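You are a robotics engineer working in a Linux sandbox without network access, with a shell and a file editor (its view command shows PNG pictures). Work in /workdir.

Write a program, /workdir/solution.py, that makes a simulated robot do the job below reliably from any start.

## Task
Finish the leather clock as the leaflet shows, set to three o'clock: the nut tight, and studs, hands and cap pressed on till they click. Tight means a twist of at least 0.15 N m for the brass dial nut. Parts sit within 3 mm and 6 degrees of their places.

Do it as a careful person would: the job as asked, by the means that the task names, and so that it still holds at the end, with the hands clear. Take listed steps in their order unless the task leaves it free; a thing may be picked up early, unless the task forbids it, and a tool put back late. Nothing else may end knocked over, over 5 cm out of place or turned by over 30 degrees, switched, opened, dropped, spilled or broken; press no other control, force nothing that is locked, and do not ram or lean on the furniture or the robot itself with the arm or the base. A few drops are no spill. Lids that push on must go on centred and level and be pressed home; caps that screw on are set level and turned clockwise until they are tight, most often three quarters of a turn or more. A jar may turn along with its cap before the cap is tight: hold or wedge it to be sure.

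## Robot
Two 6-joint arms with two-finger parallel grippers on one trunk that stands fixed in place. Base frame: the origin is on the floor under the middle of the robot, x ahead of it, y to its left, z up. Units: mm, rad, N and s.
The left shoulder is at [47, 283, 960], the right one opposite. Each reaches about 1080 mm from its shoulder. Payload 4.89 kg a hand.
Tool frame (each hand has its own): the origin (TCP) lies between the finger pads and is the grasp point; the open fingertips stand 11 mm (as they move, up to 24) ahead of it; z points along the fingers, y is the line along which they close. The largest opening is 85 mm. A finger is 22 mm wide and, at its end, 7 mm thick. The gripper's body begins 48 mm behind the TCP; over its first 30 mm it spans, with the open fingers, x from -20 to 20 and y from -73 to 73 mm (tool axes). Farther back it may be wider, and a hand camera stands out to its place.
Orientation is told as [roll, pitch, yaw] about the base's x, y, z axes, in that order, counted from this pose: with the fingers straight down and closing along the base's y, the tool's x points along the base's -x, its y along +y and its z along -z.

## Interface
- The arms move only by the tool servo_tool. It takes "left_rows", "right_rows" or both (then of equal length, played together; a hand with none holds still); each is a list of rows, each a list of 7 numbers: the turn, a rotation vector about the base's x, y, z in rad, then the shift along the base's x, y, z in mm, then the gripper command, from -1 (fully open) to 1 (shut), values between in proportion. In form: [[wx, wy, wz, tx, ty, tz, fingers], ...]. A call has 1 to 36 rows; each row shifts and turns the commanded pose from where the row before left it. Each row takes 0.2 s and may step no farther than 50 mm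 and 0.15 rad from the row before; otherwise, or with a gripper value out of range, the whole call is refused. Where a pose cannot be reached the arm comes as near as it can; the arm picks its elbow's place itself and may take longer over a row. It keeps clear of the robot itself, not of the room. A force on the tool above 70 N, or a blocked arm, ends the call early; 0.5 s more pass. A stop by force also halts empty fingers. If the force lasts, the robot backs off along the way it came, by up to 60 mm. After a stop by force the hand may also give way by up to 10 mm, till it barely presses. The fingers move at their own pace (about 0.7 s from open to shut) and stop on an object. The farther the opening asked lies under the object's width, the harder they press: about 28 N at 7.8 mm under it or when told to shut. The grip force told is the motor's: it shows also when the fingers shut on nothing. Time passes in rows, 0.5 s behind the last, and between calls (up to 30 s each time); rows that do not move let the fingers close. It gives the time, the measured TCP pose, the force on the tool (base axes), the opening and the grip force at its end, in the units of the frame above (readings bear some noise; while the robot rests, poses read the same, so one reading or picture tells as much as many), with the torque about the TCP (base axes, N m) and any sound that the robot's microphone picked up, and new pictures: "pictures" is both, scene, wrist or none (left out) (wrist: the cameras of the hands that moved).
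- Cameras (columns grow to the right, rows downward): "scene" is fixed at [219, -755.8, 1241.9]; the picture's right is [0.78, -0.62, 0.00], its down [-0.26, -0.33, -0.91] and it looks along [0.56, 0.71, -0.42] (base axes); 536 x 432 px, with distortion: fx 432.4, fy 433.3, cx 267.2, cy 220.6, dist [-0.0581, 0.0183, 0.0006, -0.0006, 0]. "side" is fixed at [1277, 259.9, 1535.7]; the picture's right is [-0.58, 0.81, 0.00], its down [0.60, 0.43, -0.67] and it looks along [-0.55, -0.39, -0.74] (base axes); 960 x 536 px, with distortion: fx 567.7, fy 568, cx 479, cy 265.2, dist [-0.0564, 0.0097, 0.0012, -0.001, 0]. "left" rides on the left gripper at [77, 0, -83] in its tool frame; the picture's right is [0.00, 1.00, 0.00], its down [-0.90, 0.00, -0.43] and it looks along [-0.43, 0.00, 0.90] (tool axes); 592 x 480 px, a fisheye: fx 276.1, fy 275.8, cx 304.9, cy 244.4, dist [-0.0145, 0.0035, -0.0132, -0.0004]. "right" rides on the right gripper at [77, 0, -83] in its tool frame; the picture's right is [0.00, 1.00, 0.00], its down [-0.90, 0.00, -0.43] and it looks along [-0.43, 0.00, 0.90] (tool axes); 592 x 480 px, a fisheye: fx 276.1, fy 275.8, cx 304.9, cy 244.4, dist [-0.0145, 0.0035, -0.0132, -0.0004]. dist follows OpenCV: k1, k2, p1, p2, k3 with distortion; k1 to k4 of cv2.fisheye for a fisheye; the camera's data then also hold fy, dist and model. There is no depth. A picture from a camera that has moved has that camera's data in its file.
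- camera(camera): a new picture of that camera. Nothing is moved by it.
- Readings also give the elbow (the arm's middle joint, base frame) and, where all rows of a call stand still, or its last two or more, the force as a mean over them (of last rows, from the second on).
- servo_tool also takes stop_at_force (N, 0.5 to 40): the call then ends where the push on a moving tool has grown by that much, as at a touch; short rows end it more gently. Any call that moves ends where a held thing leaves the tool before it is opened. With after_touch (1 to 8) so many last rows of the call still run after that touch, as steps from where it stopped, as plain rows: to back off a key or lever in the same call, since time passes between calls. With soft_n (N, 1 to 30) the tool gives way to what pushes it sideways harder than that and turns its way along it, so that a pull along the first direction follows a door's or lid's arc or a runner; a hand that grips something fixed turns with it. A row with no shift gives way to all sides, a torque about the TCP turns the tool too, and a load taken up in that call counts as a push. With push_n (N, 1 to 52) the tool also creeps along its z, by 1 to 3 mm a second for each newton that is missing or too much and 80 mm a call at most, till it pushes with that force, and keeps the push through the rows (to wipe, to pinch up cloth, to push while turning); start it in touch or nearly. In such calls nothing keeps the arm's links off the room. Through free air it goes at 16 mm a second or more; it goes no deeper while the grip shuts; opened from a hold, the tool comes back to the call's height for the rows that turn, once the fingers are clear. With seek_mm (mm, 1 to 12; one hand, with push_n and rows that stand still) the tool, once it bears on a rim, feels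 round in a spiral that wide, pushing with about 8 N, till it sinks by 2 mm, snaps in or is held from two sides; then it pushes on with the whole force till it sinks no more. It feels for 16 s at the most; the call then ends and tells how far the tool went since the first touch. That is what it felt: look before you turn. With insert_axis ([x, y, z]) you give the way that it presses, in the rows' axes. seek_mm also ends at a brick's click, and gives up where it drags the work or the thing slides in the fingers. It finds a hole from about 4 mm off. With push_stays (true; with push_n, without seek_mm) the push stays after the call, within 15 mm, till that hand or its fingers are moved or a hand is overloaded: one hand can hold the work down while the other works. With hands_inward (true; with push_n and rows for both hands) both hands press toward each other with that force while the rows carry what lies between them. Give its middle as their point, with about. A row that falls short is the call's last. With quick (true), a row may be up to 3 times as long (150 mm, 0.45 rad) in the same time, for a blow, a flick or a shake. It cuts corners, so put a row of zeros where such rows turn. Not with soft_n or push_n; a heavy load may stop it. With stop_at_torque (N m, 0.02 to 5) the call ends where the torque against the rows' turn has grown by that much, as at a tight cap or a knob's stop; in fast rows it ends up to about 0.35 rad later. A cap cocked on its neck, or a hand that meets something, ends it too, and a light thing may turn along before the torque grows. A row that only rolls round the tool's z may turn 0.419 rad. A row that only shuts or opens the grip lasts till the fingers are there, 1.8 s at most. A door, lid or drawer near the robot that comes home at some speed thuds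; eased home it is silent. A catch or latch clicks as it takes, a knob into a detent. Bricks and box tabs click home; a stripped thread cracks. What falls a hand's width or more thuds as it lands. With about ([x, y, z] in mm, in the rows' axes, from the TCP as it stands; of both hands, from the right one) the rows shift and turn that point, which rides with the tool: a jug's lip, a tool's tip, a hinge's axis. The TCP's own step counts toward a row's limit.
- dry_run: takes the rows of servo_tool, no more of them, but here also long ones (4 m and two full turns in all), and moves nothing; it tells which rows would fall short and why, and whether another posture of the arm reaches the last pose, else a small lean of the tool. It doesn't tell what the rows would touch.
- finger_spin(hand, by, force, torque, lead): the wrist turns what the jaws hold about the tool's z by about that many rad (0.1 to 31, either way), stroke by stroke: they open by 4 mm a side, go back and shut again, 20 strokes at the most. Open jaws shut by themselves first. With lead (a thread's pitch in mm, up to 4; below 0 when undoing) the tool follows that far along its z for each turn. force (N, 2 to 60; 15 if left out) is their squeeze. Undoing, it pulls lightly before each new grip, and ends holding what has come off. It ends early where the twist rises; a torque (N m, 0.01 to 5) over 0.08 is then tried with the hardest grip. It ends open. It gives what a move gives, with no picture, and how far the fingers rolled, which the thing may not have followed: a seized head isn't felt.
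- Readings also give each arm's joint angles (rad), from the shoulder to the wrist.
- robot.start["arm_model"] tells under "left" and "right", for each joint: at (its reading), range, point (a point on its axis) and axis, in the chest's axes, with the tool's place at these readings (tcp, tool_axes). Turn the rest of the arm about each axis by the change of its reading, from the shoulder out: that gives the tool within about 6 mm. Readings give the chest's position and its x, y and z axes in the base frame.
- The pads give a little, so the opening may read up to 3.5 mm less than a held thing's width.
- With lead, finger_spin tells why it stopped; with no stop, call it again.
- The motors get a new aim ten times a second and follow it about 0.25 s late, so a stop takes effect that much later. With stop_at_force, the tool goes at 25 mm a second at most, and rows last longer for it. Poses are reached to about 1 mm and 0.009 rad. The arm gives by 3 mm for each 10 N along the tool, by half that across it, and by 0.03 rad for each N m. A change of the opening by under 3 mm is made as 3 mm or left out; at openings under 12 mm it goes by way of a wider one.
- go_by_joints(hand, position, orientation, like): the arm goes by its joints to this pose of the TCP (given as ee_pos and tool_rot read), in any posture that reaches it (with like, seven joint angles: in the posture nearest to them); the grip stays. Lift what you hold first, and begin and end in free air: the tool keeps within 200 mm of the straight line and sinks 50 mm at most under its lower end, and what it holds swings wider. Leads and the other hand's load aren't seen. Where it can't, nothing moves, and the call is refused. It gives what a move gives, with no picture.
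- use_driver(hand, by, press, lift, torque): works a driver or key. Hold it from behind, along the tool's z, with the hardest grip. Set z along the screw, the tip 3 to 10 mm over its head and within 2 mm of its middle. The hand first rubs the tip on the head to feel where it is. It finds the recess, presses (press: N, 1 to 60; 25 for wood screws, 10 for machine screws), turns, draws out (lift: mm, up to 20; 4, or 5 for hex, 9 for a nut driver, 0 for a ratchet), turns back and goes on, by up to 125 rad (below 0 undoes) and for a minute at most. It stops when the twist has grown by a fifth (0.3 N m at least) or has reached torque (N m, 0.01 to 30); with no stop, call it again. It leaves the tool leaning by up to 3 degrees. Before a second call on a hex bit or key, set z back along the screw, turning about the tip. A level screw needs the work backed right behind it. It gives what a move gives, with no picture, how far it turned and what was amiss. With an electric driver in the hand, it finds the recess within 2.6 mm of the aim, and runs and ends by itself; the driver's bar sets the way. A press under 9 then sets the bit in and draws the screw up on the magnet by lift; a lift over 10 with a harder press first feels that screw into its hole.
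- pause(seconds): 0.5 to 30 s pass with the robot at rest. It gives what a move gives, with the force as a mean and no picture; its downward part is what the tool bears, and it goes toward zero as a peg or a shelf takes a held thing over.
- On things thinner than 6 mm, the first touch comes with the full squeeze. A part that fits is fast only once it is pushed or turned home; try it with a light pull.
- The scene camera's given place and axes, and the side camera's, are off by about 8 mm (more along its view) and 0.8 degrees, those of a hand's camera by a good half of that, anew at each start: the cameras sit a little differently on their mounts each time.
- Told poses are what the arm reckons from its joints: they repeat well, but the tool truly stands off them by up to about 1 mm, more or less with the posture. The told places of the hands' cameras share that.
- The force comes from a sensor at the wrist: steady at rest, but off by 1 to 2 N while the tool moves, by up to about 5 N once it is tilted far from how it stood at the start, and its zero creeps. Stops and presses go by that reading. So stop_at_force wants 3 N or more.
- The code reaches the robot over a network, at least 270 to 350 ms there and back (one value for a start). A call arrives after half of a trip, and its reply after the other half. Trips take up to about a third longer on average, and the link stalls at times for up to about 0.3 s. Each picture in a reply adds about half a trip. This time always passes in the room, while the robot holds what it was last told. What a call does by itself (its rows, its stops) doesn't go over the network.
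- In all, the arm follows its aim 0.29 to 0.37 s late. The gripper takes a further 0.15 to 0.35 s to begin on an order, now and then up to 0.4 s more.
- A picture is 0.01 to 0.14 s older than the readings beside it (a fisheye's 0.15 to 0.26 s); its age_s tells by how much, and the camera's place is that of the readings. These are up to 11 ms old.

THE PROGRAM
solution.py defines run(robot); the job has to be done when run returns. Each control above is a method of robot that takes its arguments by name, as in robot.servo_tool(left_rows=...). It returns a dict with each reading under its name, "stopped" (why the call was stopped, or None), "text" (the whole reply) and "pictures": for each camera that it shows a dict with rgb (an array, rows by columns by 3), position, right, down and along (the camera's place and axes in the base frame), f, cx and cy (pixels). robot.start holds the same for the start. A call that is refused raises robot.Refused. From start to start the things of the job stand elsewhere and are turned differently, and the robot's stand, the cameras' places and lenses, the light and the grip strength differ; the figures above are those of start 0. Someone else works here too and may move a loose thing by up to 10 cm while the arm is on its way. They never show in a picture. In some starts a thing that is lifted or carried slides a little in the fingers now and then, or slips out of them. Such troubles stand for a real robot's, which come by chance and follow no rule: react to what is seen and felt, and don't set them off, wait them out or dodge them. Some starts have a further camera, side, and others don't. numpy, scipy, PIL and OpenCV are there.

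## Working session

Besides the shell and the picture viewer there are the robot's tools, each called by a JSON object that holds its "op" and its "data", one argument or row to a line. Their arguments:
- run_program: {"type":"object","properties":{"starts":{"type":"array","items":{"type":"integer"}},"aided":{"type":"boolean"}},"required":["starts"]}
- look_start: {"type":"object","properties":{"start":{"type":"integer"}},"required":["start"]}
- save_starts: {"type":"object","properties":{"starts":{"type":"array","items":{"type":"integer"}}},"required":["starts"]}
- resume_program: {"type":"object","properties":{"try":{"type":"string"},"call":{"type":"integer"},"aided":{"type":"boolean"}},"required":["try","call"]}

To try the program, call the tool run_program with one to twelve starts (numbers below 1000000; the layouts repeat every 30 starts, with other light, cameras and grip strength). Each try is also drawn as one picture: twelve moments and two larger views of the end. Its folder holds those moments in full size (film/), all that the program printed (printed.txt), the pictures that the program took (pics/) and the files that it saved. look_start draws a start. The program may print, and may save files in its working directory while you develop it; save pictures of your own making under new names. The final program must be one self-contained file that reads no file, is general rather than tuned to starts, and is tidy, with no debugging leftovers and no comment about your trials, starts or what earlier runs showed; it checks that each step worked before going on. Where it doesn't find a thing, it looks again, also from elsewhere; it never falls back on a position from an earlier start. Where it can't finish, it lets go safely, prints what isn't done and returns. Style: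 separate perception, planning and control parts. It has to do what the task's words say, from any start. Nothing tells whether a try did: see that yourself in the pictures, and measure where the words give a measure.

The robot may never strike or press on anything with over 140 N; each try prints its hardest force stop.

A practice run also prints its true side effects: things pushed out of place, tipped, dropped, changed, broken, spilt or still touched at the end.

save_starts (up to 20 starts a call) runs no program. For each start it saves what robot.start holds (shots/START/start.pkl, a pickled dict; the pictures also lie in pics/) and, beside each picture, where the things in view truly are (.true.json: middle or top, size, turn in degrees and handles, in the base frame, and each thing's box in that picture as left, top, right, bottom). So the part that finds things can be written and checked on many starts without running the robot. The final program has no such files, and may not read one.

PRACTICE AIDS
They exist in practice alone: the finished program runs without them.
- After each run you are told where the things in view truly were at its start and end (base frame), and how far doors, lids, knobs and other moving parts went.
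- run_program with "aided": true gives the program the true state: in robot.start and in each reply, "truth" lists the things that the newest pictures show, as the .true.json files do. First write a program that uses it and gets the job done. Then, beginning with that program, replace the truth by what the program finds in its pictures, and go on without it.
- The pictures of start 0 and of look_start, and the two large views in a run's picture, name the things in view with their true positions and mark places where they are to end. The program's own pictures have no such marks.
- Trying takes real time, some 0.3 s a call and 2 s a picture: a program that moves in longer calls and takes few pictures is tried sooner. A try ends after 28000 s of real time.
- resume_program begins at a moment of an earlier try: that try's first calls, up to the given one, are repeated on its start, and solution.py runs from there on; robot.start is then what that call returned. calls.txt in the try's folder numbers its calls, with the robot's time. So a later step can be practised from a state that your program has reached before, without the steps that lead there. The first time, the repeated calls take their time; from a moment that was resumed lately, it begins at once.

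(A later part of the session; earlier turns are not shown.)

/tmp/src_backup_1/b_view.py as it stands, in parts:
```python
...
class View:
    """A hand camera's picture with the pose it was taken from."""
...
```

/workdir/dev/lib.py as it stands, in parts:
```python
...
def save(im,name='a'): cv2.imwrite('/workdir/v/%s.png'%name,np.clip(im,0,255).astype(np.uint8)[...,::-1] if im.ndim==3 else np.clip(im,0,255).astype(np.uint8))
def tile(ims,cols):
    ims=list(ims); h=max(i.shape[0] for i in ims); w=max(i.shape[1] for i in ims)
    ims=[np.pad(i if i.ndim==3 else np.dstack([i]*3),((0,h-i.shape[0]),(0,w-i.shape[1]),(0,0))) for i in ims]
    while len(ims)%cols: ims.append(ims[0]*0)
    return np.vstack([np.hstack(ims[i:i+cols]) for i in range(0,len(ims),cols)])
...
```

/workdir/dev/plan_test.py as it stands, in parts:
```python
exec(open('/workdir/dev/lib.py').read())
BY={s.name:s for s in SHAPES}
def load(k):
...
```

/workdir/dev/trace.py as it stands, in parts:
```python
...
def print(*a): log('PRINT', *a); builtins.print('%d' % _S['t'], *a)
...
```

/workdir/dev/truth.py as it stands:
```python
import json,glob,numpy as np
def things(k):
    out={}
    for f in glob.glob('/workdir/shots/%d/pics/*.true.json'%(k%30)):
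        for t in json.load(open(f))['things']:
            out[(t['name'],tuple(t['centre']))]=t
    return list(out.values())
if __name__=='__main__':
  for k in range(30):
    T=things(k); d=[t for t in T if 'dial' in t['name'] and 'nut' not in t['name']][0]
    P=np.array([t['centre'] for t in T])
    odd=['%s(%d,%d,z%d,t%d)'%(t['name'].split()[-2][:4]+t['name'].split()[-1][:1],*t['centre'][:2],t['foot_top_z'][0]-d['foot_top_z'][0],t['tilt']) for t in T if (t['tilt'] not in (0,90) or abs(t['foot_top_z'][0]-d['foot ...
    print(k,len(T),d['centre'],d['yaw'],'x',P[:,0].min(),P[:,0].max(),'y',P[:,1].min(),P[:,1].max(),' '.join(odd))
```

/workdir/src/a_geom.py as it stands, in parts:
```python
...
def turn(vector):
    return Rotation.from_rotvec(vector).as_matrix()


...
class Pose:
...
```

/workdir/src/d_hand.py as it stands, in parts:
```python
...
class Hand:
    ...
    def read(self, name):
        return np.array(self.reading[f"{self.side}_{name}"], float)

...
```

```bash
                self.scene.loose.remove(part)
                lookout.mistakes.append(part)
                self.last_seen = part.middle
                return False
            if part.tilt < 0.3 and np.linalg.norm((part.pose.p - (self.scene.dial.pose @ seat.pose).p) * [1, 1, 0.5]) < 2.5:
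                self.scene.loose.remove(part)
                return True
            move = Planner(self.scene, part, seat, chance, side).next_move()
            if move is None:
                raise Mishap("no hand can get at it")
            if move.side == side:
                break
            side = move.side
        hand = self.arms.hands[move.side]
        if move.pull is not None:
            self.drag(hand, part, move, views)
            return False
        self.take(hand, part, move, views)
        if move.rest:
            self.set_down(hand, move.rest)
            return False
        self.insert(hand, seat)
        return True

    def close_in(self, hand, part, move, views):
        """Hovers over a part and has a last look; gives the part's pose as the hand will meet it."""
        tool = move.taken @ move.grip
        hand.opening = move.opening
        self.arms.travel(hand.side, tool.shifted(-HOVER * tool.R[:, 2]))
        return move.taken.shifted(self.lookout.last_look(hand, part, views))

    def take(self, hand, part, move, views):
        taken = self.close_in(hand, part, move, views)
        tool = taken @ move.grip
        near = tool.shifted(-20 * tool.R[:, 2])
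        if hand.follow([near], 5, 1, stop_at_force=8):
            hand.settle(near, 0.6, 1)
            hand.follow([tool], 3, 1, stop_at_force=5)
        if np.linalg.norm(hand.pose.p - tool.p) > 2.5:
            hand.follow([tool.shifted(-HOVER * tool.R[:, 2])], 10)
            raise Mishap("the fingers met something")
        hand.grip(0)
        if hand.width < 5 or (abs(hand.width - move.width) > 2.5 and not move.rest):
            hand.grip(move.opening)
            hand.rise(HOVER, 10)
            raise Mishap("the fingers did not close on it as they should")
        held = hand.pose.inverse() @ taken
        held.R = move.grip.R.T
        held.p[1] = move.grip.inverse().p[1]
        hand.load = Part(part.shape, held)
        self.scene.loose.remove(part)
        hand.rise(25, 6)

    def drag(self, hand, part, move, views):
        tool = self.close_in(hand, part, move, views) @ move.grip
        hand.follow([tool.shifted(4 * UP)], 4, 1, stop_at_force=6)
        hand.follow([tool.shifted(-3.5 * UP)], 0.8, 1, stop_at_force=3)
        hand.follow([Pose(hand.pose.p + move.pull - 1.5 * UP, tool.R)], 2, 2, stop_at_force=15)
        hand.rise(20, 4)
        part.pose = part.pose.shifted(move.pull)

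    def set_down(self, hand, rest):
        tool, shape = rest @ hand.load.pose.inverse(), hand.load.shape
        self.arms.travel(hand.side, tool.shifted(10 * UP))
        hand.follow([tool.shifted(-0.8 * UP)], 1.8, 1, stop_at_force=4)
        hand.let_go()
        hand.rise(25, 8)
        self.scene.loose.append(Part(shape, rest.shifted(-0.6 * UP)))

    def put_away(self, hand):
        """Lays what the hand holds on a free spot."""
        planner = Planner(self.scene, Part(hand.load.shape, hand.pose @ hand.load.pose), None)
        move = planner.put_aside(hand.side, single_grip(hand.load.pose.inverse(), hand.width), np.zeros(1), planner.PLAY)
        if np.isinf(move.cost):
            raise Stuck("there is no room to put a part down")
        self.set_down(hand, move.rest)

    def insert(self, hand, seat):
        """Carries the held part over its seat, lowers it in and lets go."""
        shape, dial, grip = seat.shape, self.scene.dial, hand.load.pose.inverse()
        start = 2.5 + (seat.entry if shape.pin else SHAFT_HEIGHT - seat.pose.p[2])
        view = None
        for _ in range(4):
            axes, costs, gaps = seat_poses(Space(self.scene.obstacles()), hand.side, seat, dial, single_grip(grip, 2 * shape.radius))
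            tools = [Pose((dial.pose @ seat.pose).p, R) @ grip for R in axes]
            now = joints_for(hand.side, hand.pose.p, hand.pose.R)[0]
            costs = costs[:, 0] + [0.15 * np.abs(joints_for(hand.side, tool.p, tool.R)[0] - now).max() for tool in tools]
            if np.isinf(costs.min()):
                raise Mishap("the hand can't bring it there as it holds it")
            tool, on_dial = tools[costs.argmin()], dial.pose.R.T @ axes[costs.argmin()]
            self.arms.travel(hand.side, tool.shifted(start * UP - 32 * tool.R[:, 2]))
            view = self.lookout.check_dial(hand)
            if view:
                break
        else:
            raise Mishap("the dial can't be made out from above the seat")
        place = (dial.pose @ seat.pose).p
        home = Pose(find_hole(view, place) if shape.pin else place, dial.pose.R @ on_dial) @ grip
        self.feel_in(hand, home, seat, start, gaps[0])
        if shape is not NUT:
            hand.let_go(3)
            hand.rise(start + 10, 8)

    def feel_in(self, hand, home, seat, start, gap):
        """Lowers a part till it is well in; where it bears on something, lifts it and tries beside."""
        guess, height = Guess(0.8, 1.0 if seat.shape.pin else 0.7), start
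        for _ in range(20):
            aside = guess.likeliest()
            above = home.shifted(aside + height * UP)
            hand.follow([above], 5, 1, stop_at_force=10)
            hand.settle(above)
            hand.follow([home.shifted(aside + gap * UP)], 1.2 if seat.shape.pin else 2, 2, stop_at_force=4)
            reached = hand.pose.p - home.p
            if reached[2] < max(seat.entry - 2.3, gap + 0.9):
                break
            guess.rule_out(reached)
            height = min(reached[2] + 2.5, start + 4)
            hand.rise(2.5)
        else:
            hand.rise(start + 10, 8)
            raise Mishap("it would not go in")
        if not seat.shape.pin and seat.shape is not NUT and reached[2] > gap + 1:
            hand.follow([home.shifted(aside + (gap - 3) * UP)], 1.2, 1, stop_at_force=9)
            hand.follow([hand.pose])

    def fasten(self, seat):
        """Makes a seated part fast; says whether it was found there."""
        if seat.shape is NUT:
            return self.tighten(seat)
        if not self.press(seat):
            return False
        if seat.shape.blade:
            self.set_time(seat)
        return True

    def over_dial(self, side, on_dial, opening):
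        """Brings a hand over a pose that is given on the dial, and gives that pose as the hand then sees it."""
        hand, dial = self.arms.hands[side], self.scene.dial
        hand.opening = opening
        tool = dial.pose @ on_dial
        self.arms.travel(side, tool.shifted(max(35, dial.centre[2] + SHAFT_HEIGHT + 36 - tool.p[2]) * UP))
        return dial.pose @ on_dial if self.lookout.check_dial(hand) else None

    def press(self, seat):
        """Presses a part down with the fingertips till it clicks; says whether it was there to be pressed."""
        for force in (22, 26, 32, 40) if seat.shape is not ROSETTE else (6, 10, 16, 22):
            planned = plan_press(Space(self.scene.obstacles()), seat, self.scene.dial, self.arms.active)
            if planned is None:
                raise Mishap("no hand can press it")
            hand = self.arms.hands[planned[0]]
            tool = self.over_dial(*planned, seat.press_opening)
            if tool is None:
                continue
            clicks = hand.clicks
            if hand.follow([tool.shifted(7 * UP)], 4, 1, stop_at_force=8):
                hand.settle(tool.shifted(7 * UP), 0.6, 1)
            hand.follow([tool.shifted(-(3 + force / 1.8) * UP)], 1.3, 1, stop_at_force=force)
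            height, stopped = hand.pose.p[2] - tool.p[2], hand.stopped
            hand.follow([hand.pose.shifted(15 * UP)], 6)
            if height < -4 or not stopped:
                self.last_seen = tool.p
                return False
            if height < 2.2 and (hand.clicks > clicks or force > 22 or seat.shape is ROSETTE):
                return True
        raise Mishap("it did not go home")

    def tighten(self, seat):
        """Turns the nut down its thread till it is tight."""
        hand = self.arms.hands[self.arms.active]
        for _ in range(10):
            hand.spin(by=12, force=30, torque=self.NUT_TORQUE, lead=1.0)
            if hand.stopped and "torque" in hand.stopped:
                hand.rise(45, 10)
                self.lookout.find_dial()
                return True
        raise Mishap("it did not get tight")

    def set_time(self, seat):
        """Checks where a clock hand points, and turns it by its hub where it is off."""
        for _ in range(4):
            side, dial = self.arms.active, self.scene.dial
            views = self.lookout.around(side, dial.centre, 2, 185, 50)
            centres = [find_face(view, dial.centre, 12) for view in views]
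            if not views or any(centre is None or np.linalg.norm(centre - dial.centre) > 3 for centre in centres):
                self.lookout.find_dial()
                continue
            dial.noon = true_noon(views, dial)
            error = turn_error(seat.shape, dial.pose @ seat.pose, views, self.scene)
            if abs(error) < np.radians(3):
                return
            hand, width = self.arms.hands[side], 2 * seat.shape.radius
            on_dial = [seat.pose @ Pose((fingertip(width) + 3) * UP, about(2, error + flip) @ DOWNWARD) for flip in (0, np.pi)]
            on_dial = max(on_dial, key=lambda pose: joints_for(side, (dial.pose @ pose).p, about(2, -error / 2) @ (dial.pose @ pose).R)[1])
            tool = self.over_dial(side, on_dial, width + 9)
            if tool and hand.follow([tool], 3, 1, stop_at_force=6):
                hand.grip(0)
                hand.follow([Pose(hand.pose.p, about(2, -error * share) @ hand.pose.R) for share in np.linspace(0.2, 1, 5)], rest=1)
                hand.let_go()
            hand.rise(40, 10)
        raise Mishap("it does not point where it should")

    def leave(self):
        """Empties the hands and takes them away from the bench."""
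        for side, hand in self.arms.hands.items():
            try:
                if hand.load and hand.width > 4:
                    self.put_away(hand)
            except (Mishap, Stuck):
                hand.follow([hand.pose.shifted(-150 * UP)], 4, stop_at_force=4) if hand.width > 4 else None
                hand.let_go()
            hand.load = None
            try:
                self.arms.park(side)
            except Mishap:
                hand.rise(60, 10)


def run(robot):
    maker = Clockmaker(robot)
    try:
        maker.work()
    except (Stuck, Mishap, robot.Refused) as trouble:
        print(f"Giving up: {trouble}. Not done: {', '.join(seat.name for seat in maker.to_do)}.")
    else:
        print("The clock is finished and set to three o'clock.")
    finally:
        maker.leave()
EOF
python - <<'EOF'
p='/workdir/src/c4_plan.py'; s=open(p).read()
s=s.replace("def __init__(self, scene, part, seat, chance=0.0):","def __init__(self, scene, part, seat, chance=0.0, likely_side=None):")
s=s.replace("        self.seating, self.taking = {}, {}\n","        self.seating, self.taking = {}, {}\n        self.bother = {side: 0.6 * (likely_side not in (None, side)) for side in SIDES}\n")
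s=s.replace("table += self.chance * self.rng.random(table.shape)","table += self.bother[side] + self.chance * self.rng.random(table.shape)")
s=s.replace("pose.R[None], play)[0] + own, play)\n                         for side in SIDES])","pose.R[None], play)[0] + own\n                                        + self.bother[side], play) for side in SIDES])")
s=s.replace("for shift in (0, pulls)) / 2 + own","for shift in (0, pulls)) / 2 + own + self.bother[side]")
s=s.replace("Seat(ROSETTE, 0 * UP, 16.5, 0)","Seat(ROSETTE, 0 * UP, 16.5, 0, 0, 20)")
open(p,'w').write(s)
p='/workdir/src/e_look.py'; s=open(p).read()
s=s.replace("        self.mistakes = []\n\n    def first_sight","        self.mistakes, self.troubled = [], False\n\n    def first_sight")
s=s.replace('''            before = dial.centre
            self.find_dial()
            return None if np.linalg.norm(dial.centre - before) > 1.5 else False
''','''            self.find_dial()
            return None
''')
open(p,'w').write(s)
EOF
cat > dev/trace.py <<'EOF'


# ---- dev trace ----
import time, pickle, traceback, builtins
np.set_printoptions(precision=1, suppress=True, linewidth=200)
_LOG = open('log.txt', 'w'); _S = {'t': 0.0, 'truth': [], 'n': 0, 'calls': 0}; _VIEWS = []; _T0 = time.time()
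def log(*a):
    _LOG.write('%5.0f c%d ' % (_S['t'], _S['calls']) + ' '.join(('%.2f' % x if isinstance(x, (float, np.floating)) else str(x)) for x in a) + '\n'); _LOG.flush()
def print(*a): log('PRINT', *a); builtins.print('%d' % _S['t'], *a)
def wrapm(cls, name, before=None, after=None):
    f = getattr(cls, name)
    def g(self, *a, **k):
        if before: before(self, *a, **k)
        r = f(self, *a, **k)
        if after: after(r, self, *a, **k)
        return r
    setattr(cls, name, g)
_TN = {'round stud': 'round silver stud', 'pyramid stud': 'black pyramid stud', 'hour hand': 'short hour hand', 'rosette': 'leather rosette', 'nut': 'brass dial nut', 'turquoise stud': 'turquoise stud'}
def truth_of(part):
    s = part.shape; c = part.pose.apply((s.points.min(0) + s.points.max(0)) / 2)
    T = [t for t in _S['truth'] if t['name'] == _TN.get(s.name)]
    if not T: return ''
    t = min(T, key=lambda t: np.linalg.norm(t['centre'] - c))
    return 'truth d%s tilt %s' % (np.array(t['centre']) - c, t.get('tilt'))
def dpart(p): return '%s %s tilt %d b%d fill %.2f merit %d' % (p.shape.name, p.middle, np.degrees(p.tilt), np.degrees(bearing(p.pose.R[:, 0 if p.shape.blade or p.tilt < .05 else 2])), p.fill, p.merit)
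class _Robot:
    def __init__(s, r): s.r = r; s.start = r.start; s.Refused = r.Refused
    def __getattr__(s, n):
        f = getattr(s.r, n)
        def g(**k):
            r = f(**k); _S['calls'] += 1; _S['t'] = r.get('time_s', _S['t'])
            if r.get('truth'): _S['truth'] = r['truth']
            if r.get('heard'): log('   heard', r['heard'])
            if r.get('stopped') and 'stop_at_force' not in k: log('   stopped', n, r['stopped'])
            return r
        return g
def _look(v, h):
    _VIEWS.append(dict(n=len(_VIEWS), side=h.side, jpg=cv2.imencode('.webp', v.rgb.astype(np.uint8), [cv2.IMWRITE_WEBP_QUALITY, 95])[1], f=v.focal, c=v.centre, dist=v.dist, told=(v.told.p, v.told.R), width=v.width, mount=(h.mount.p, h.mount.R), tint=h.tint, truth=_S['truth'], t=_S['t']))
wrapm(Hand, 'look', after=_look)
def _known(r, L):
    log('KNOWN dial', L.scene.dial.centre, np.degrees(L.scene.dial.noon), 'mat', L.scene.bench.pose.p, np.degrees(bearing(L.scene.bench.pose.R[:, 0])), 'edge', L.scene.bench.table_edge, [(h.mount.p, h.tint) for h in L.arms.hands.values()], 'real %d' % (time.time() - _T0))
wrapm(Lookout, 'get_to_know', after=_known)
def _added(r, L, views, *a):
    log('  found', len(r), 'v%d' % len(_VIEWS))
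    for p in r: log('     ', dpart(p))
wrapm(Lookout, 'add_parts', after=_added)
wrapm(Lookout, 'find_dial', after=lambda r, L: log('  find_dial', L.scene.dial.centre, np.degrees(L.scene.dial.noon), 'v%d' % len(_VIEWS)))
def _refit(r, L, part, views, leeway=9.0):
    if leeway > 5: log('  fit', dpart(r), 'moved %.1f' % np.linalg.norm(r.middle - part.middle), truth_of(r), 'v%d' % len(_VIEWS))
wrapm(Lookout, 'refit', after=_refit)
wrapm(Lookout, 'last_look', after=lambda r, L, h, p, v: log('  last look', r, 'offset', h.offset, 'v%d' % len(_VIEWS)))
wrapm(Clockmaker, 'install', before=lambda m, s: log('SEAT', s.name, 'real %d' % (time.time() - _T0)))
def _mv(m, h, part, mv, views):
    T = mv.taken @ mv.grip
    log('  move', mv.side, 'cost', mv.cost, 'risk', mv.risk, 'el %d' % np.degrees(np.arcsin(min(1, -T.R[2, 2]))), 'lean %d' % np.degrees(np.arccos(np.clip(-mv.grip.R[2, 2], -1, 1))), 'w', mv.width, mv.opening, 'pull' if mv.pull is not None else 'seat' if mv.rest is None else 'rest %s tilt %d' % (mv.rest.p, np.degrees(np.arccos(np.clip(mv.rest.R[2, 2], -1, 1)))), '' if mv.pull is None else mv.pull)
wrapm(Clockmaker, 'close_in', before=_mv)
wrapm(Clockmaker, 'take', after=lambda r, m, h, p, mv, v: log('  held', h.load.pose.p, 'vs plan', h.load.pose.p - mv.grip.inverse().p, 'w', h.width))
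_follow = Hand.follow
def _f(self, poses, step=45.0, rest=0, **o):
    f0 = self.force; r = _follow(self, poses, step, rest, **o)
    e = self.pose.p - poses[-1].p
    if self.stopped or np.linalg.norm(e) > 1.8 or _S.get('v'): log('    follow', o.get('stop_at_force', ''), 'err', e, 'tool', e @ self.pose.R, 'dF', self.force - f0, 'STOP' if self.stopped else '')
    return r
Hand.follow = _f
def _fin(r, m, h, home, seat, start, gap):
    e = h.pose.p - home.p; log('  in at', e, 'tool', (e * [1, 1, 0]) @ home.R, 'gap', gap, 'pecks', _S['n'], 'w', h.width, 'v%d' % len(_VIEWS)); _S['n'] = 0
wrapm(Clockmaker, 'feel_in', after=_fin)
def _ro(g, place): _S['n'] += 1; log('    miss', place)
wrapm(Guess, 'rule_out', before=_ro)
_fh = find_hole
def find_hole(view, guess):
    r = _fh(view, guess); log('  hole', r - guess); return r
_te = turn_error
def turn_error(*a):
    r = _te(*a); log('  turn error', np.degrees(r), 'v%d' % len(_VIEWS)); return r
wrapm(Clockmaker, 'press', before=lambda m, s: log('  press'))
wrapm(Hand, 'spin', after=lambda r, h, **k: log('  spin', h.pose.p, h.stopped, [l for l in h.reading['text'].split('\n') if 'roll' in l or 'twist' in l][:2]))
_run = run
def run(robot):
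    try: _run(_Robot(robot))
    except Exception: log(traceback.format_exc()); builtins.print(traceback.format_exc()[-700:])
    finally:
        pickle.dump(_VIEWS, open('views.pkl', 'wb')); log('END real %d' % (time.time() - _T0))
EOF
cat > dev/build.sh <<'EOF'
cd /workdir; cat src/a_geom.py src/b_view.py src/c[1-4]_*.py src/d_hand.py src/e_look.py src/f_task.py > solution.py
[ "$1" = final ] || cat dev/trace.py >> solution.py
python -m pyflakes solution.py 2>/dev/null; python -m py_compile solution.py; wc -l solution.py
EOF
sh dev/build.sh; df -h /workdir | tail -1; du -sh runs
```

```text
2072 solution.py
/dev/vda        252G  4.2G   78G   6% /
1.6G	runs
```

{"op": "run_program", "data": {
  "starts": [8,18],
  "aided": true
}}

```text
start 8: the program ran to its end; ended at 6 s after 2 calls; force stops 0; side effects: none; picture: runs/019_start8/film.png
truly, at the start (base frame, mm): leather clock dial middle [796.0, -43.0, 778.0], turned -87.0 degrees; leather rosette middle [648.0, 188.0, 748.0], turned -1.0 degrees; turquoise stud middle [731.0, 236.0, 755.0], turned 25.0 degrees; round silver stud middle [638.0, -75.0, 752.0], turned -25.0 degrees; round silver stud middle [719.0, -322.0, 752.0], turned -32.0 degrees; black pyramid stud middle [685.0, -277.0, 754.0], turned 91.0 degrees; round silver stud middle [935.0, 190.0, 752.0], turned 7.0 degrees; round silver stud middle [857.0, -359.0, 752.0], turned -35.0 degrees; black pyramid stud middle [634.0, 111.0, 754.0], turned 139.0 degrees; round silver stud middle [769.0, -322.0, 752.0], turned 61.0 degrees; round silver stud middle [855.0, -188.0, 752.0], turned -111.0 degrees; black pyramid stud middle [709.0, -386.0, 754.0], turned -39.0 degrees; round silver stud middle [814.0, 316.0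, 752.0], turned -138.0 degrees; round silver stud middle [863.0, -409.0, 752.0], turned 47.0 degrees; brass dial nut middle [929.0, 295.0, 748.0], turned -122.0 degrees; short hour hand middle [772.0, -414.0, 748.0], turned -74.0 degrees
truly, at the end (base frame, mm): leather clock dial middle [796.0, -43.0, 778.0], turned -87.0 degrees; leather rosette middle [648.0, 188.0, 748.0], turned -1.0 degrees; turquoise stud middle [731.0, 236.0, 755.0], turned 25.0 degrees; round silver stud middle [638.0, -75.0, 752.0], turned -25.0 degrees; round silver stud middle [719.0, -322.0, 752.0], turned -32.0 degrees; black pyramid stud middle [685.0, -277.0, 754.0], turned 91.0 degrees; round silver stud middle [935.0, 190.0, 752.0], turned 7.0 degrees; round silver stud middle [857.0, -359.0, 752.0], turned -35.0 degrees; black pyramid stud middle [634.0, 111.0, 754.0], turned 139.0 degrees; round silver stud middle [769.0, -322.0, 752.0], turned 61.0 degrees; round silver stud middle [855.0, -188.0, 752.0], turned -111.0 degrees; black pyramid stud middle [709.0, -386.0, 754.0], turned -39.0 degrees; round silver stud middle [814.0, 316.0, 752.0], turned -138.0 degrees; round silver stud middle [863.0, -409.0, 752.0], turned 47.0 degrees; brass dial nut middle [929.0, 295.0, 748.0], turned -122.0 degrees; short hour hand middle [772.0, -414.0, 748.0], turned -74.0 degrees
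_costs, np.array(target), self.viewing, spin)
  File "solution.py", line 1346, in viewpoint
    q, room = joints_for(side, p, R)
              ~~~~~~~~~~^^^^^^^^^^^^
  File "solution.py", line 96, in joints_for
    M = about(2, -swing) @ R @ DOWNWARD
        ~~~~~^^^^^^^^^^^
  File "solution.py", line 30, in about
    return turn(np.multiply.outer(angle, np.eye(3)[axis]))
  File "solution.py", line 22, in turn
    return Rotation.from_rotvec(vector).as_matrix()
           ~~~~~~~~~~~~~~~~~~~~^^^^^^^^
  File "scipy/spatial/transform/_rotation.pyx", line 1280, in scipy.spatial.transform._rotation.Rotation.from_rotvec
ValueError: Expected `rot_vec` to have shape (3,) or (N, 3), got (1, 600, 3)

start 18: the program ran to its end; ended at 7 s after 2 calls; force stops 0; side effects: none; picture: runs/019_start18/film.png
truly, at the start (base frame, mm): leather clock dial middle [791.0, -29.0, 778.0], turned -91.0 degrees; leather rosette middle [932.0, 309.0, 748.0], turned 63.0 degrees; turquoise stud middle [669.0, 232.0, 755.0], turned -160.0 degrees; round silver stud middle [940.0, -33.0, 752.0], turned -142.0 degrees; round silver stud middle [936.0, -382.0, 752.0], turned 86.0 degrees; black pyramid stud middle [627.0, -220.0, 754.0], turned -176.0 degrees; round silver stud middle [759.0, 336.0, 752.0], turned -113.0 degrees; round silver stud middle [811.0, -174.0, 752.0], turned -144.0 degrees; black pyramid stud middle [922.0, 106.0, 754.0], turned -95.0 degrees; round silver stud middle [940.0, -180.0, 752.0], turned -127.0 degrees; round silver stud middle [676.0, 316.0, 752.0], turned 132.0 degrees; black pyramid stud middle [716.0, -192.0, 754.0], turned -166.0 degrees; round silver stud middle [921.0, 201.0, 752.0], turned -179.0 degrees; round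 silver stud middle [878.0, -173.0, 752.0], turned 154.0 degrees; brass dial nut middle [755.0, 262.0, 748.0], turned -137.0 degrees; short hour hand middle [627.0, -289.0, 748.0], turned 132.0 degrees
truly, at the end (base frame, mm): leather clock dial middle [791.0, -29.0, 778.0], turned -91.0 degrees; leather rosette middle [932.0, 309.0, 748.0], turned 63.0 degrees; turquoise stud middle [669.0, 232.0, 755.0], turned -160.0 degrees; round silver stud middle [940.0, -33.0, 752.0], turned -142.0 degrees; round silver stud middle [936.0, -382.0, 752.0], turned 86.0 degrees; black pyramid stud middle [627.0, -220.0, 754.0], turned -176.0 degrees; round silver stud middle [759.0, 336.0, 752.0], turned -113.0 degrees; round silver stud middle [811.0, -174.0, 752.0], turned -144.0 degrees; black pyramid stud middle [922.0, 106.0, 754.0], turned -95.0 degrees; round silver stud middle [940.0, -180.0, 752.0], turned -127.0 degrees; round silver stud middle [676.0, 316.0, 752.0], turned 132.0 degrees; black pyramid stud middle [716.0, -192.0, 754.0], turned -166.0 degrees; round silver stud middle [921.0, 201.0, 752.0], turned -179.0 degrees; round silver stud middle [878.0, -173.0, 752.0], turned 154.0 degrees; brass dial nut middle [755.0, 262.0, 748.0], turned -137.0 degrees; short hour hand middle [627.0, -289.0, 748.0], turned 132.0 degrees
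_costs, np.array(target), self.viewing, spin)
  File "solution.py", line 1346, in viewpoint
    q, room = joints_for(side, p, R)
              ~~~~~~~~~~^^^^^^^^^^^^
  File "solution.py", line 96, in joints_for
    M = about(2, -swing) @ R @ DOWNWARD
        ~~~~~^^^^^^^^^^^
  File "solution.py", line 30, in about
    return turn(np.multiply.outer(angle, np.eye(3)[axis]))
  File "solution.py", line 22, in turn
    return Rotation.from_rotvec(vector).as_matrix()
           ~~~~~~~~~~~~~~~~~~~~^^^^^^^^
  File "scipy/spatial/transform/_rotation.pyx", line 1280, in scipy.spatial.transform._rotation.Rotation.from_rotvec
ValueError: Expected `rot_vec` to have shape (3,) or (N, 3), got (1, 600, 3)
```

```bash
cd /workdir
python - <<'EOF'
p='/workdir/src/a_geom.py'; s=open(p).read()
s=s.replace('''    return turn(np.multiply.outer(angle, np.eye(3)[axis]))
''','''    i, j = (axis + 1) % 3, (axis + 2) % 3
    R = np.zeros(np.shape(angle) + (3, 3))
    R[..., axis, axis], R[..., i, i], R[..., j, j] = 1, np.cos(angle), np.cos(angle)
    R[..., j, i], R[..., i, j] = np.sin(angle), -np.sin(angle)
    return R
''')
open(p,'w').write(s)
EOF
sh dev/build.sh
```

```text
2076 solution.py
```

{"op": "run_program", "data": {
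  "starts": [8],
  "aided": true
}}

```text
start 8: the program ran to its end; ended at 952 s after 388 calls; force stops 0; side effects: none; picture: runs/020_start8/film.png
truly, at the start (base frame, mm): leather clock dial middle [796.0, -43.0, 778.0], turned -87.0 degrees; leather rosette middle [648.0, 188.0, 748.0], turned -1.0 degrees; turquoise stud middle [731.0, 236.0, 755.0], turned 25.0 degrees; round silver stud middle [638.0, -75.0, 752.0], turned -25.0 degrees; round silver stud middle [719.0, -322.0, 752.0], turned -32.0 degrees; black pyramid stud middle [685.0, -277.0, 754.0], turned 91.0 degrees; round silver stud middle [935.0, 190.0, 752.0], turned 7.0 degrees; round silver stud middle [857.0, -359.0, 752.0], turned -35.0 degrees; black pyramid stud middle [634.0, 111.0, 754.0], turned 139.0 degrees; round silver stud middle [769.0, -322.0, 752.0], turned 61.0 degrees; round silver stud middle [855.0, -188.0, 752.0], turned -111.0 degrees; black pyramid stud middle [709.0, -386.0, 754.0], turned -39.0 degrees; round silver stud middle [814.0, 316.0, 752.0], turned -138.0 degrees; round silver stud middle [863.0, -409.0, 752.0], turned 47.0 degrees; brass dial nut middle [929.0, 295.0, 748.0], turned -122.0 degrees; short hour hand middle [772.0, -414.0, 748.0], turned -74.0 degrees
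truly, at the end (base frame, mm): leather clock dial middle [796.0, -43.0, 778.0], turned -87.0 degrees; leather rosette middle [648.0, 188.0, 748.0], turned -1.0 degrees; turquoise stud middle [871.0, -39.0, 776.0], turned -10.0 degrees; round silver stud middle [640.0, -72.0, 752.0], turned 59.0 degrees; round silver stud middle [721.0, -319.0, 752.0], turned 52.0 degrees; black pyramid stud middle [789.0, -129.0, 776.0], turned 93.0 degrees; round silver stud middle [658.0, -183.0, 751.0], turned -39.0 degrees; round silver stud middle [858.0, -358.0, 752.0], turned 50.0 degrees; black pyramid stud middle [781.0, 43.0, 776.0], turned 4.0 degrees; round silver stud middle [766.0, -320.0, 752.0], turned 146.0 degrees; round silver stud middle [635.0, 282.0, 751.0], turned 99.0 degrees; black pyramid stud middle [699.0, -47.0, 776.0], turned 4.0 degrees; round silver stud middle [812.0, 318.0, 752.0], turned 138.0 degrees; round silver stud middle [861.0, -406.0, 752.0], turned 129.0 degrees; brass dial nut middle [929.0, 295.0, 748.0], turned -122.0 degrees; short hour hand middle [772.0, -414.0, 748.0], turned -74.0 degrees
281 pyramid stud at 3 o'clock: the pyramid stud is no longer where it was; trying again
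743 round stud at 1 o'clock: the round stud is no longer where it was; trying again
908 round stud at 1 o'clock: the round stud is no longer where it was; trying again
946 Giving up: the dial is nowhere to be seen. Not done: round stud at 1 o'clock, round stud at 2 o'clock, round stud at 4 o'clock, round stud at 5 o'clock, round stud at 7 o'clock, round stud at 8 o'clock, round stud at 10 o'clock, round stud at 11 o'clock, rosette, nut, hour hand, minute hand, cap.
```

```bash
cd /workdir; cut -c1-210 runs/020_start8/log.txt | head -150
```

```text
  120 c54     follow  err [-1.9 -0.9  0.8] tool [-2.  -0.7 -0.8] dF [-1.1 -0.6  0.5] 
  169 c83   find_dial [784.8 -44.3 773. ] 2.46 v40
  169 c83   found 17 v40
  169 c83       rosette [647.1 188.3 747.2] tilt 0 b7 fill 0.83 merit 1965
  169 c83       minute hand [ 777.3 -243.2  747.2] tilt 0 b167 fill 1.00 merit 580
  169 c83       hour hand [ 766.2 -393.9  747.7] tilt 1 b-74 fill 0.98 merit 541
  169 c83       nut [929.9 295.3 747.7] tilt 0 b7 fill 0.71 merit 479
  169 c83       pyramid stud [ 685.4 -278.2  757.7] tilt 0 b1 fill 1.01 merit 446
  169 c83       pyramid stud [ 709.7 -387.4  757.7] tilt 0 b50 fill 1.00 merit 442
  169 c83       pyramid stud [633.8 111.9 757.7] tilt 0 b49 fill 0.90 merit 415
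  169 c83       cap [ 933.4 -331.1  749.2] tilt 0 b-19 fill 0.72 merit 140
  169 c83       round stud [811.1 313.5 751.2] tilt 90 b-125 fill 0.93 merit 135
  169 c83       turquoise stud [732.4 236.1 755.2] tilt 39 b-162 fill 0.56 merit 133
  169 c83       round stud [ 865.4 -407.   751.2] tilt 90 b45 fill 0.83 merit 129
  169 c83       round stud [ 771.7 -320.1  751.2] tilt 90 b55 fill 0.89 merit 127
  169 c83       round stud [ 861.2 -362.1  751.2] tilt 90 b-36 fill 0.83 merit 119
  169 c83       round stud [ 721.9 -325.6  751.2] tilt 90 b-40 fill 0.73 merit 116
  169 c83       round stud [ 853.7 -193.4  754.9] tilt 76 b-107 fill 0.83 merit 116
  169 c83       round stud [938.5 190.6 751.2] tilt 90 b2 fill 0.63 merit 91
  169 c83       round stud [641.9 -75.8 751.2] tilt 90 b-23 fill 0.39 merit 34
  169 c83 KNOWN dial [784.8 -44.3 773. ] 2.46 mat [619.2 -51.  743. ] 2.62 edge 585.23 [(array([4.3, 1.5, 0.6]), array([ 0. , -0.1], dtype=float32)), (array([2.5, 3.3, 1.3]), array([ 0. , -0.1], dtype=float32))
  169 c83 SEAT turquoise stud at 12 o'clock real 137
  212 c89   fit turquoise stud [730.8 235.2 757.9] tilt 0 b-69 fill 0.61 merit 209 moved 3.2 truth d[0.2 0.8 1.1] tilt 0 v43
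  212 c89   move right cost 0.73 risk 0.28 el 74 lean 14 w 22 30.00 seat 
  221 c92   last look [ 0.4 -0.2  0. ] offset [ 0.3 -1.7 -0.5] v44
  230 c96   held [ 6.6  0.  24.7] vs plan [-0.4  0.  -0.3] w 21.60
  236 c99   hole [-0.1 -0.3  0. ]
  246 c103   in at [ 0.3 -0.1  2.2] tool [-0.2 -0.2  0. ] gap 2.39 pecks 0 w 21.60 v45
  249 c105   press
  262 c111    heard snap
  262 c111     follow 22 err [ 0.  -0.2 15.3] tool [ -1.1  -0.3 -15.2] dF [0.1 0.2 3.6] STOP
  264 c112 SEAT pyramid stud at 3 o'clock real 188
  276 c118   fit pyramid stud [634.2 109.9 757.7] tilt 0 b49 fill 1.03 merit 421 moved 2.0 truth d[-0.2  1.1  0.5] tilt 0 v49
  276 c118   move right cost 0.05 risk 0.05 el 90 lean 0 w 18 26.00 seat 
  282 c121 PRINT pyramid stud at 3 o'clock: the pyramid stud is no longer where it was; trying again
  293 c127   find_dial [784.7 -44.1 773. ] 2.46 v53
  306 c133   fit pyramid stud [ 685.7 -278.5  757.7] tilt 0 b1 fill 1.02 merit 420 moved 0.4 truth d[-0.7  1.5  0.5] tilt 0 v56
  306 c133   move right cost 0.28 risk 0.28 el 89 lean 0 w 18 26.00 seat 
  312 c136   last look [-0.3 -0.1  0. ] offset [-0.2 -1.6 -0.1] v57
  323 c141   held [ 2.4  0.  25.2] vs plan [-0.6  0.  -0. ] w 18.00
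  328 c144   hole [-0.1  0.1  0. ]
  334 c146   in at [ 0.5 -0.4  1.8] tool [-0.4  0.5  0. ] gap 1.80 pecks 0 w 18.00 v58
  337 c148   press
  351 c153    heard snap
  351 c153     follow 22 err [-0.  -0.4 15.4] tool [  0.1  -0.4 -15.4] dF [-0.7  0.   3.1] STOP
  353 c154 SEAT pyramid stud at 6 o'clock real 244
  363 c160   fit pyramid stud [ 709.7 -387.2  757.7] tilt 0 b51 fill 1.00 merit 417 moved 0.2 truth d[0.3 1.2 0.5] tilt 0 v62
  363 c160   move right cost 0.05 risk 0.05 el 89 lean 0 w 18 26.00 seat 
  369 c163   last look [ 0.4 -0.3  0. ] offset [ 0.7 -1.4 -0.6] v63
  379 c167   held [-0.3  0.  24.5] vs plan [-0.3  0.  -0.7] w 18.00
  384 c170   hole [ 0.2 -0.1  0. ]
  393 c174   in at [-0.6  0.   1.6] tool [-0.1  0.6  0. ] gap 1.80 pecks 0 w 18.00 v64
  396 c176   press
  410 c181    heard snap
  410 c181     follow 22 err [ 0.9  0.1 15.2] tool [ -0.9  -0.3 -15.1] dF [-0.3  0.1  1.8] STOP
  411 c182 SEAT pyramid stud at 9 o'clock real 282
  423 c188   fit pyramid stud [626.  119.4 755.9] tilt 72 b80 fill -0.90 merit 0 moved 12.7 truth d[101.6 -31.5  -1.6] tilt 90 v68
  435 c194   found 1 v71
  435 c194       pyramid stud [725.7  86.3 752.2] tilt 90 b108 fill 0.74 merit 269
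  452 c200   fit pyramid stud [725.9  86.8 752.2] tilt 90 b108 fill 0.73 merit 253 moved 0.5 truth d[-0.2  1.1  0.8] tilt 90 v74
  452 c200   move right cost 2.59 risk 0.19 el 69 lean 70 w 18 26.00 rest [639.   82.9 750. ] tilt 45 
  462 c203   last look [0.1 0.1 0. ] offset [ 0.  -1.4 -0.4] v75
  471 c207   held [ 4.4  0.  22.7] vs plan [0.7 0.  0.1] w 18.00
  504 c219   fit pyramid stud [643.3  86.1 754.1] tilt 45 b29 fill 1.02 merit 388 moved 0.9 truth d[-0.7 -0.6  0.7] tilt 46 v78
  504 c219   move left cost 1.00 risk 1.00 el 44 lean 0 w 18 26.00 seat 
  512 c220     follow  err [ 1.9 -0.4  0.3] tool [-0.8 -1.2 -1.2] dF [ 1.6  1.7 -1.8] 
  515 c222   last look [ 0.3 -0.3  0. ] offset [0.3 0.3 0.5] v79
  526 c227   held [-2.9  0.  25. ] vs plan [ 0.1  0.  -0.2] w 18.00
  532 c230   hole [-0.5  0.4  0. ]
  540 c234     follow 4 err [0.5 0.2 3.3] tool [-0.5  0.2 -3.3] dF [ 0.8  0.6 -0.8] STOP
  540 c234   in at [0.5 0.2 5.1] tool [-0.5  0.2  0. ] gap 1.80 pecks 0 w 18.00 v80
  544 c236   press
  556 c242    heard snap
  556 c242     follow 22 err [ 0.3 -0.1 14.2] tool [ -0.3  -0.  -14.2] dF [-0.7 -0.1  3.3] STOP
  558 c243 SEAT round stud at 1 o'clock real 389
  576 c249   fit round stud [938.8 194.9 751.2] tilt 90 b0 fill 0.88 merit 130 moved 4.3 truth d[ 0.2 -0.9  0.8] tilt 90 v84
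  576 c249   move left cost 5.33 risk 1.17 el 90 lean 90 w 16 24.00 rest [ 651.4 -182.2  753.4] tilt 49 
  590 c252   last look [ 0.4 -0.9  0. ] offset [0.2 0.1 0.5] v85
  601 c257   held [ 1.6  0.  21.1] vs plan [-0.1  0.  -0.1] w 16.00
  633 c269   fit round stud [ 653.6 -183.9  753.9] tilt 30 b-168 fill 0.84 merit 98 moved 3.4 truth d[-3.6  0.5  0.6] tilt 51 v88
  633 c269   move right cost 2.17 risk 0.00 el 85 lean 35 w 16 24.00 rest [ 659.9 -184.5  749.8] tilt 49 
  648 c272   last look [-0.5 -0.5  0. ] offset [ 0.2 -1.5 -0.3] v89
  658 c277   held [-2.7  0.  24.1] vs plan [0.  0.  0.4] w 17.60
  667 c280     follow 4 err [ 0.3 -0.1  1.7] tool [-0.8 -0.1 -1.6] dF [-0.2 -0.1  1.1] STOP
  684 c288   fit round stud [ 664.4 -190.7  751.2] tilt 90 b-48 fill 0.73 merit 104 moved 11.1 truth d[0.2 0.7 0.8] tilt 90 v92
  684 c288   move right cost 2.33 risk 0.12 el 79 lean 80 w 16 24.00 rest [ 659.9 -184.5  749.8] tilt 49 
  696 c291   last look [-0.2  0.9  0. ] offset [ 0.1 -1.  -0.3] v93
  707 c296   held [-7.8  0.  21.7] vs plan [-0.2  0.  -0.4] w 16.00
  734 c307   fit round stud [ 655.3 -184.6  753.3] tilt 49 b179 fill 0.90 merit 103 moved 0.3 truth d[-0.3  1.6  0.3] tilt 51 v96
  734 c307   move right cost 0.65 risk 0.65 el 40 lean 0 w 16 24.00 seat 
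  743 c310 PRINT round stud at 1 o'clock: the round stud is no longer where it was; trying again
  755 c316   find_dial [785.1 -44.2 773. ] 2.51 v100
  776 c322   fit round stud [ 850.5 -191.2  751.2] tilt 90 b-106 fill 0.82 merit 120 moved 5.3 truth d[0.4 0.4 0.8] tilt 90 v103
  776 c322   move right cost 1.19 risk 1.19 el 87 lean 91 w 18.00 26.00 rest [644.8  91.  753. ] tilt 90 
  792 c325   last look [-0.2 -0.6  0. ] offset [-0.1 -1.6 -0.1] v104
  802 c329   held [-1.3  1.8 19.8] vs plan [-0.   0.  -0.2] w 16.80
  840 c341   fit round stud [644.2  88.5 751.2] tilt 90 b-107 fill 0.89 merit 131 moved 3.6 truth d[-0.4 -1.3  0.8] tilt 90 v107
  840 c341   move left cost 2.44 risk 0.14 el 79 lean 80 w 16 24.00 rest [636.4 284.  749.8] tilt 49 
  855 c344   last look [ 0.3 -0.2  0. ] offset [0.6 0.4 0.4] v108
  865 c348   held [-7.2  0.  22.3] vs plan [0.3 0.  0.3] w 16.00
  898 c360   fit round stud [633.2 279.  753.3] tilt 49 b-117 fill 0.97 merit 112 moved 1.4 truth d[0.4 0.3 0.3] tilt 51 v111
  898 c360   move right cost 0.93 risk 0.82 el 45 lean 4 w 16 24.00 seat 
  908 c363 PRINT round stud at 1 o'clock: the round stud is no longer where it was; trying again
  947 c387 PRINT Giving up: the dial is nowhere to be seen. Not done: round stud at 1 o'clock, round stud at 2 o'clock, round stud at 4 o'clock, round stud at 5 o'clock, round stud at 7 o'clock, round stud at 8
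  952 c388 END real 667
```

```bash
cd /workdir; cat >> dev/lib.py <<'EOF'
def run_views(r):
    out=[]
    for d in pickle.load(open(glob.glob('/workdir/runs/%s*/views.pkl'%r)[0] if '/' not in r else r,'rb')):
        out.append(d)
    return out
def mkview(d):
    p,R=d['told']; pic=dict(rgb=cv2.imdecode(d['jpg'],1),f=d['f'][0],fy=d['f'][1],cx=d['c'][0],cy=d['c'][1],dist=d['dist'],position=p,right=R[:,0],down=R[:,1],along=R[:,2])
    return View(pic,d['width'],Pose(*d['mount']),d['tint'])
EOF
cat > dev/sv.py <<'EOF'
# sv.py RUN n n n ... : tile of views (numbers as in the log, 1-based)
exec(open('/workdir/dev/lib.py').read())
ims=[];D=None
for a in sys.argv[1:]:
    if '_' in a: D=run_views(a); continue
    im=cv2.imdecode(D[int(a)-1]['jpg'],1)[20:420,40:560].copy(); cv2.putText(im,a,(5,20),0,.6,(255,255,0),2); ims.append(im)
im=tile(ims,min(3,len(ims)) if len(ims)!=4 else 2)
save(im if im.shape[1]<1100 else cv2.resize(im,None,fx=.75,fy=.75,interpolation=cv2.INTER_AREA))
EOF
python dev/sv.py 020_start8 97 112 113 114 115 116
python - <<'EOF'
exec(open('/workdir/dev/lib.py').read())
D=run_views('020_start8'); print(len(D))
for c in ((720,-321),(858,-359),(936,192)):
    last=None;o=[]
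    for d in D:
        for t in d['truth']:
            if t['name'].startswith('round') and np.hypot(t['centre'][0]-c[0],t['centre'][1]-c[1])<12 and (t['centre'],t['yaw'])!=last: last=(t['centre'],t['yaw']); o.append('%d:%s/%d'%(d['t'],t['centre'][:2],t['yaw']))
    print(o[:14])
EOF
```

```text
124
['6:[719.0, -322.0]/-32', '252:[721.0, -319.0]/52']
['6:[857.0, -359.0]/-35', '252:[858.0, -358.0]/50']
['6:[935.0, 190.0]/7', '236:[935.0, 190.0]/8', '252:[935.0, 194.0]/91']
```

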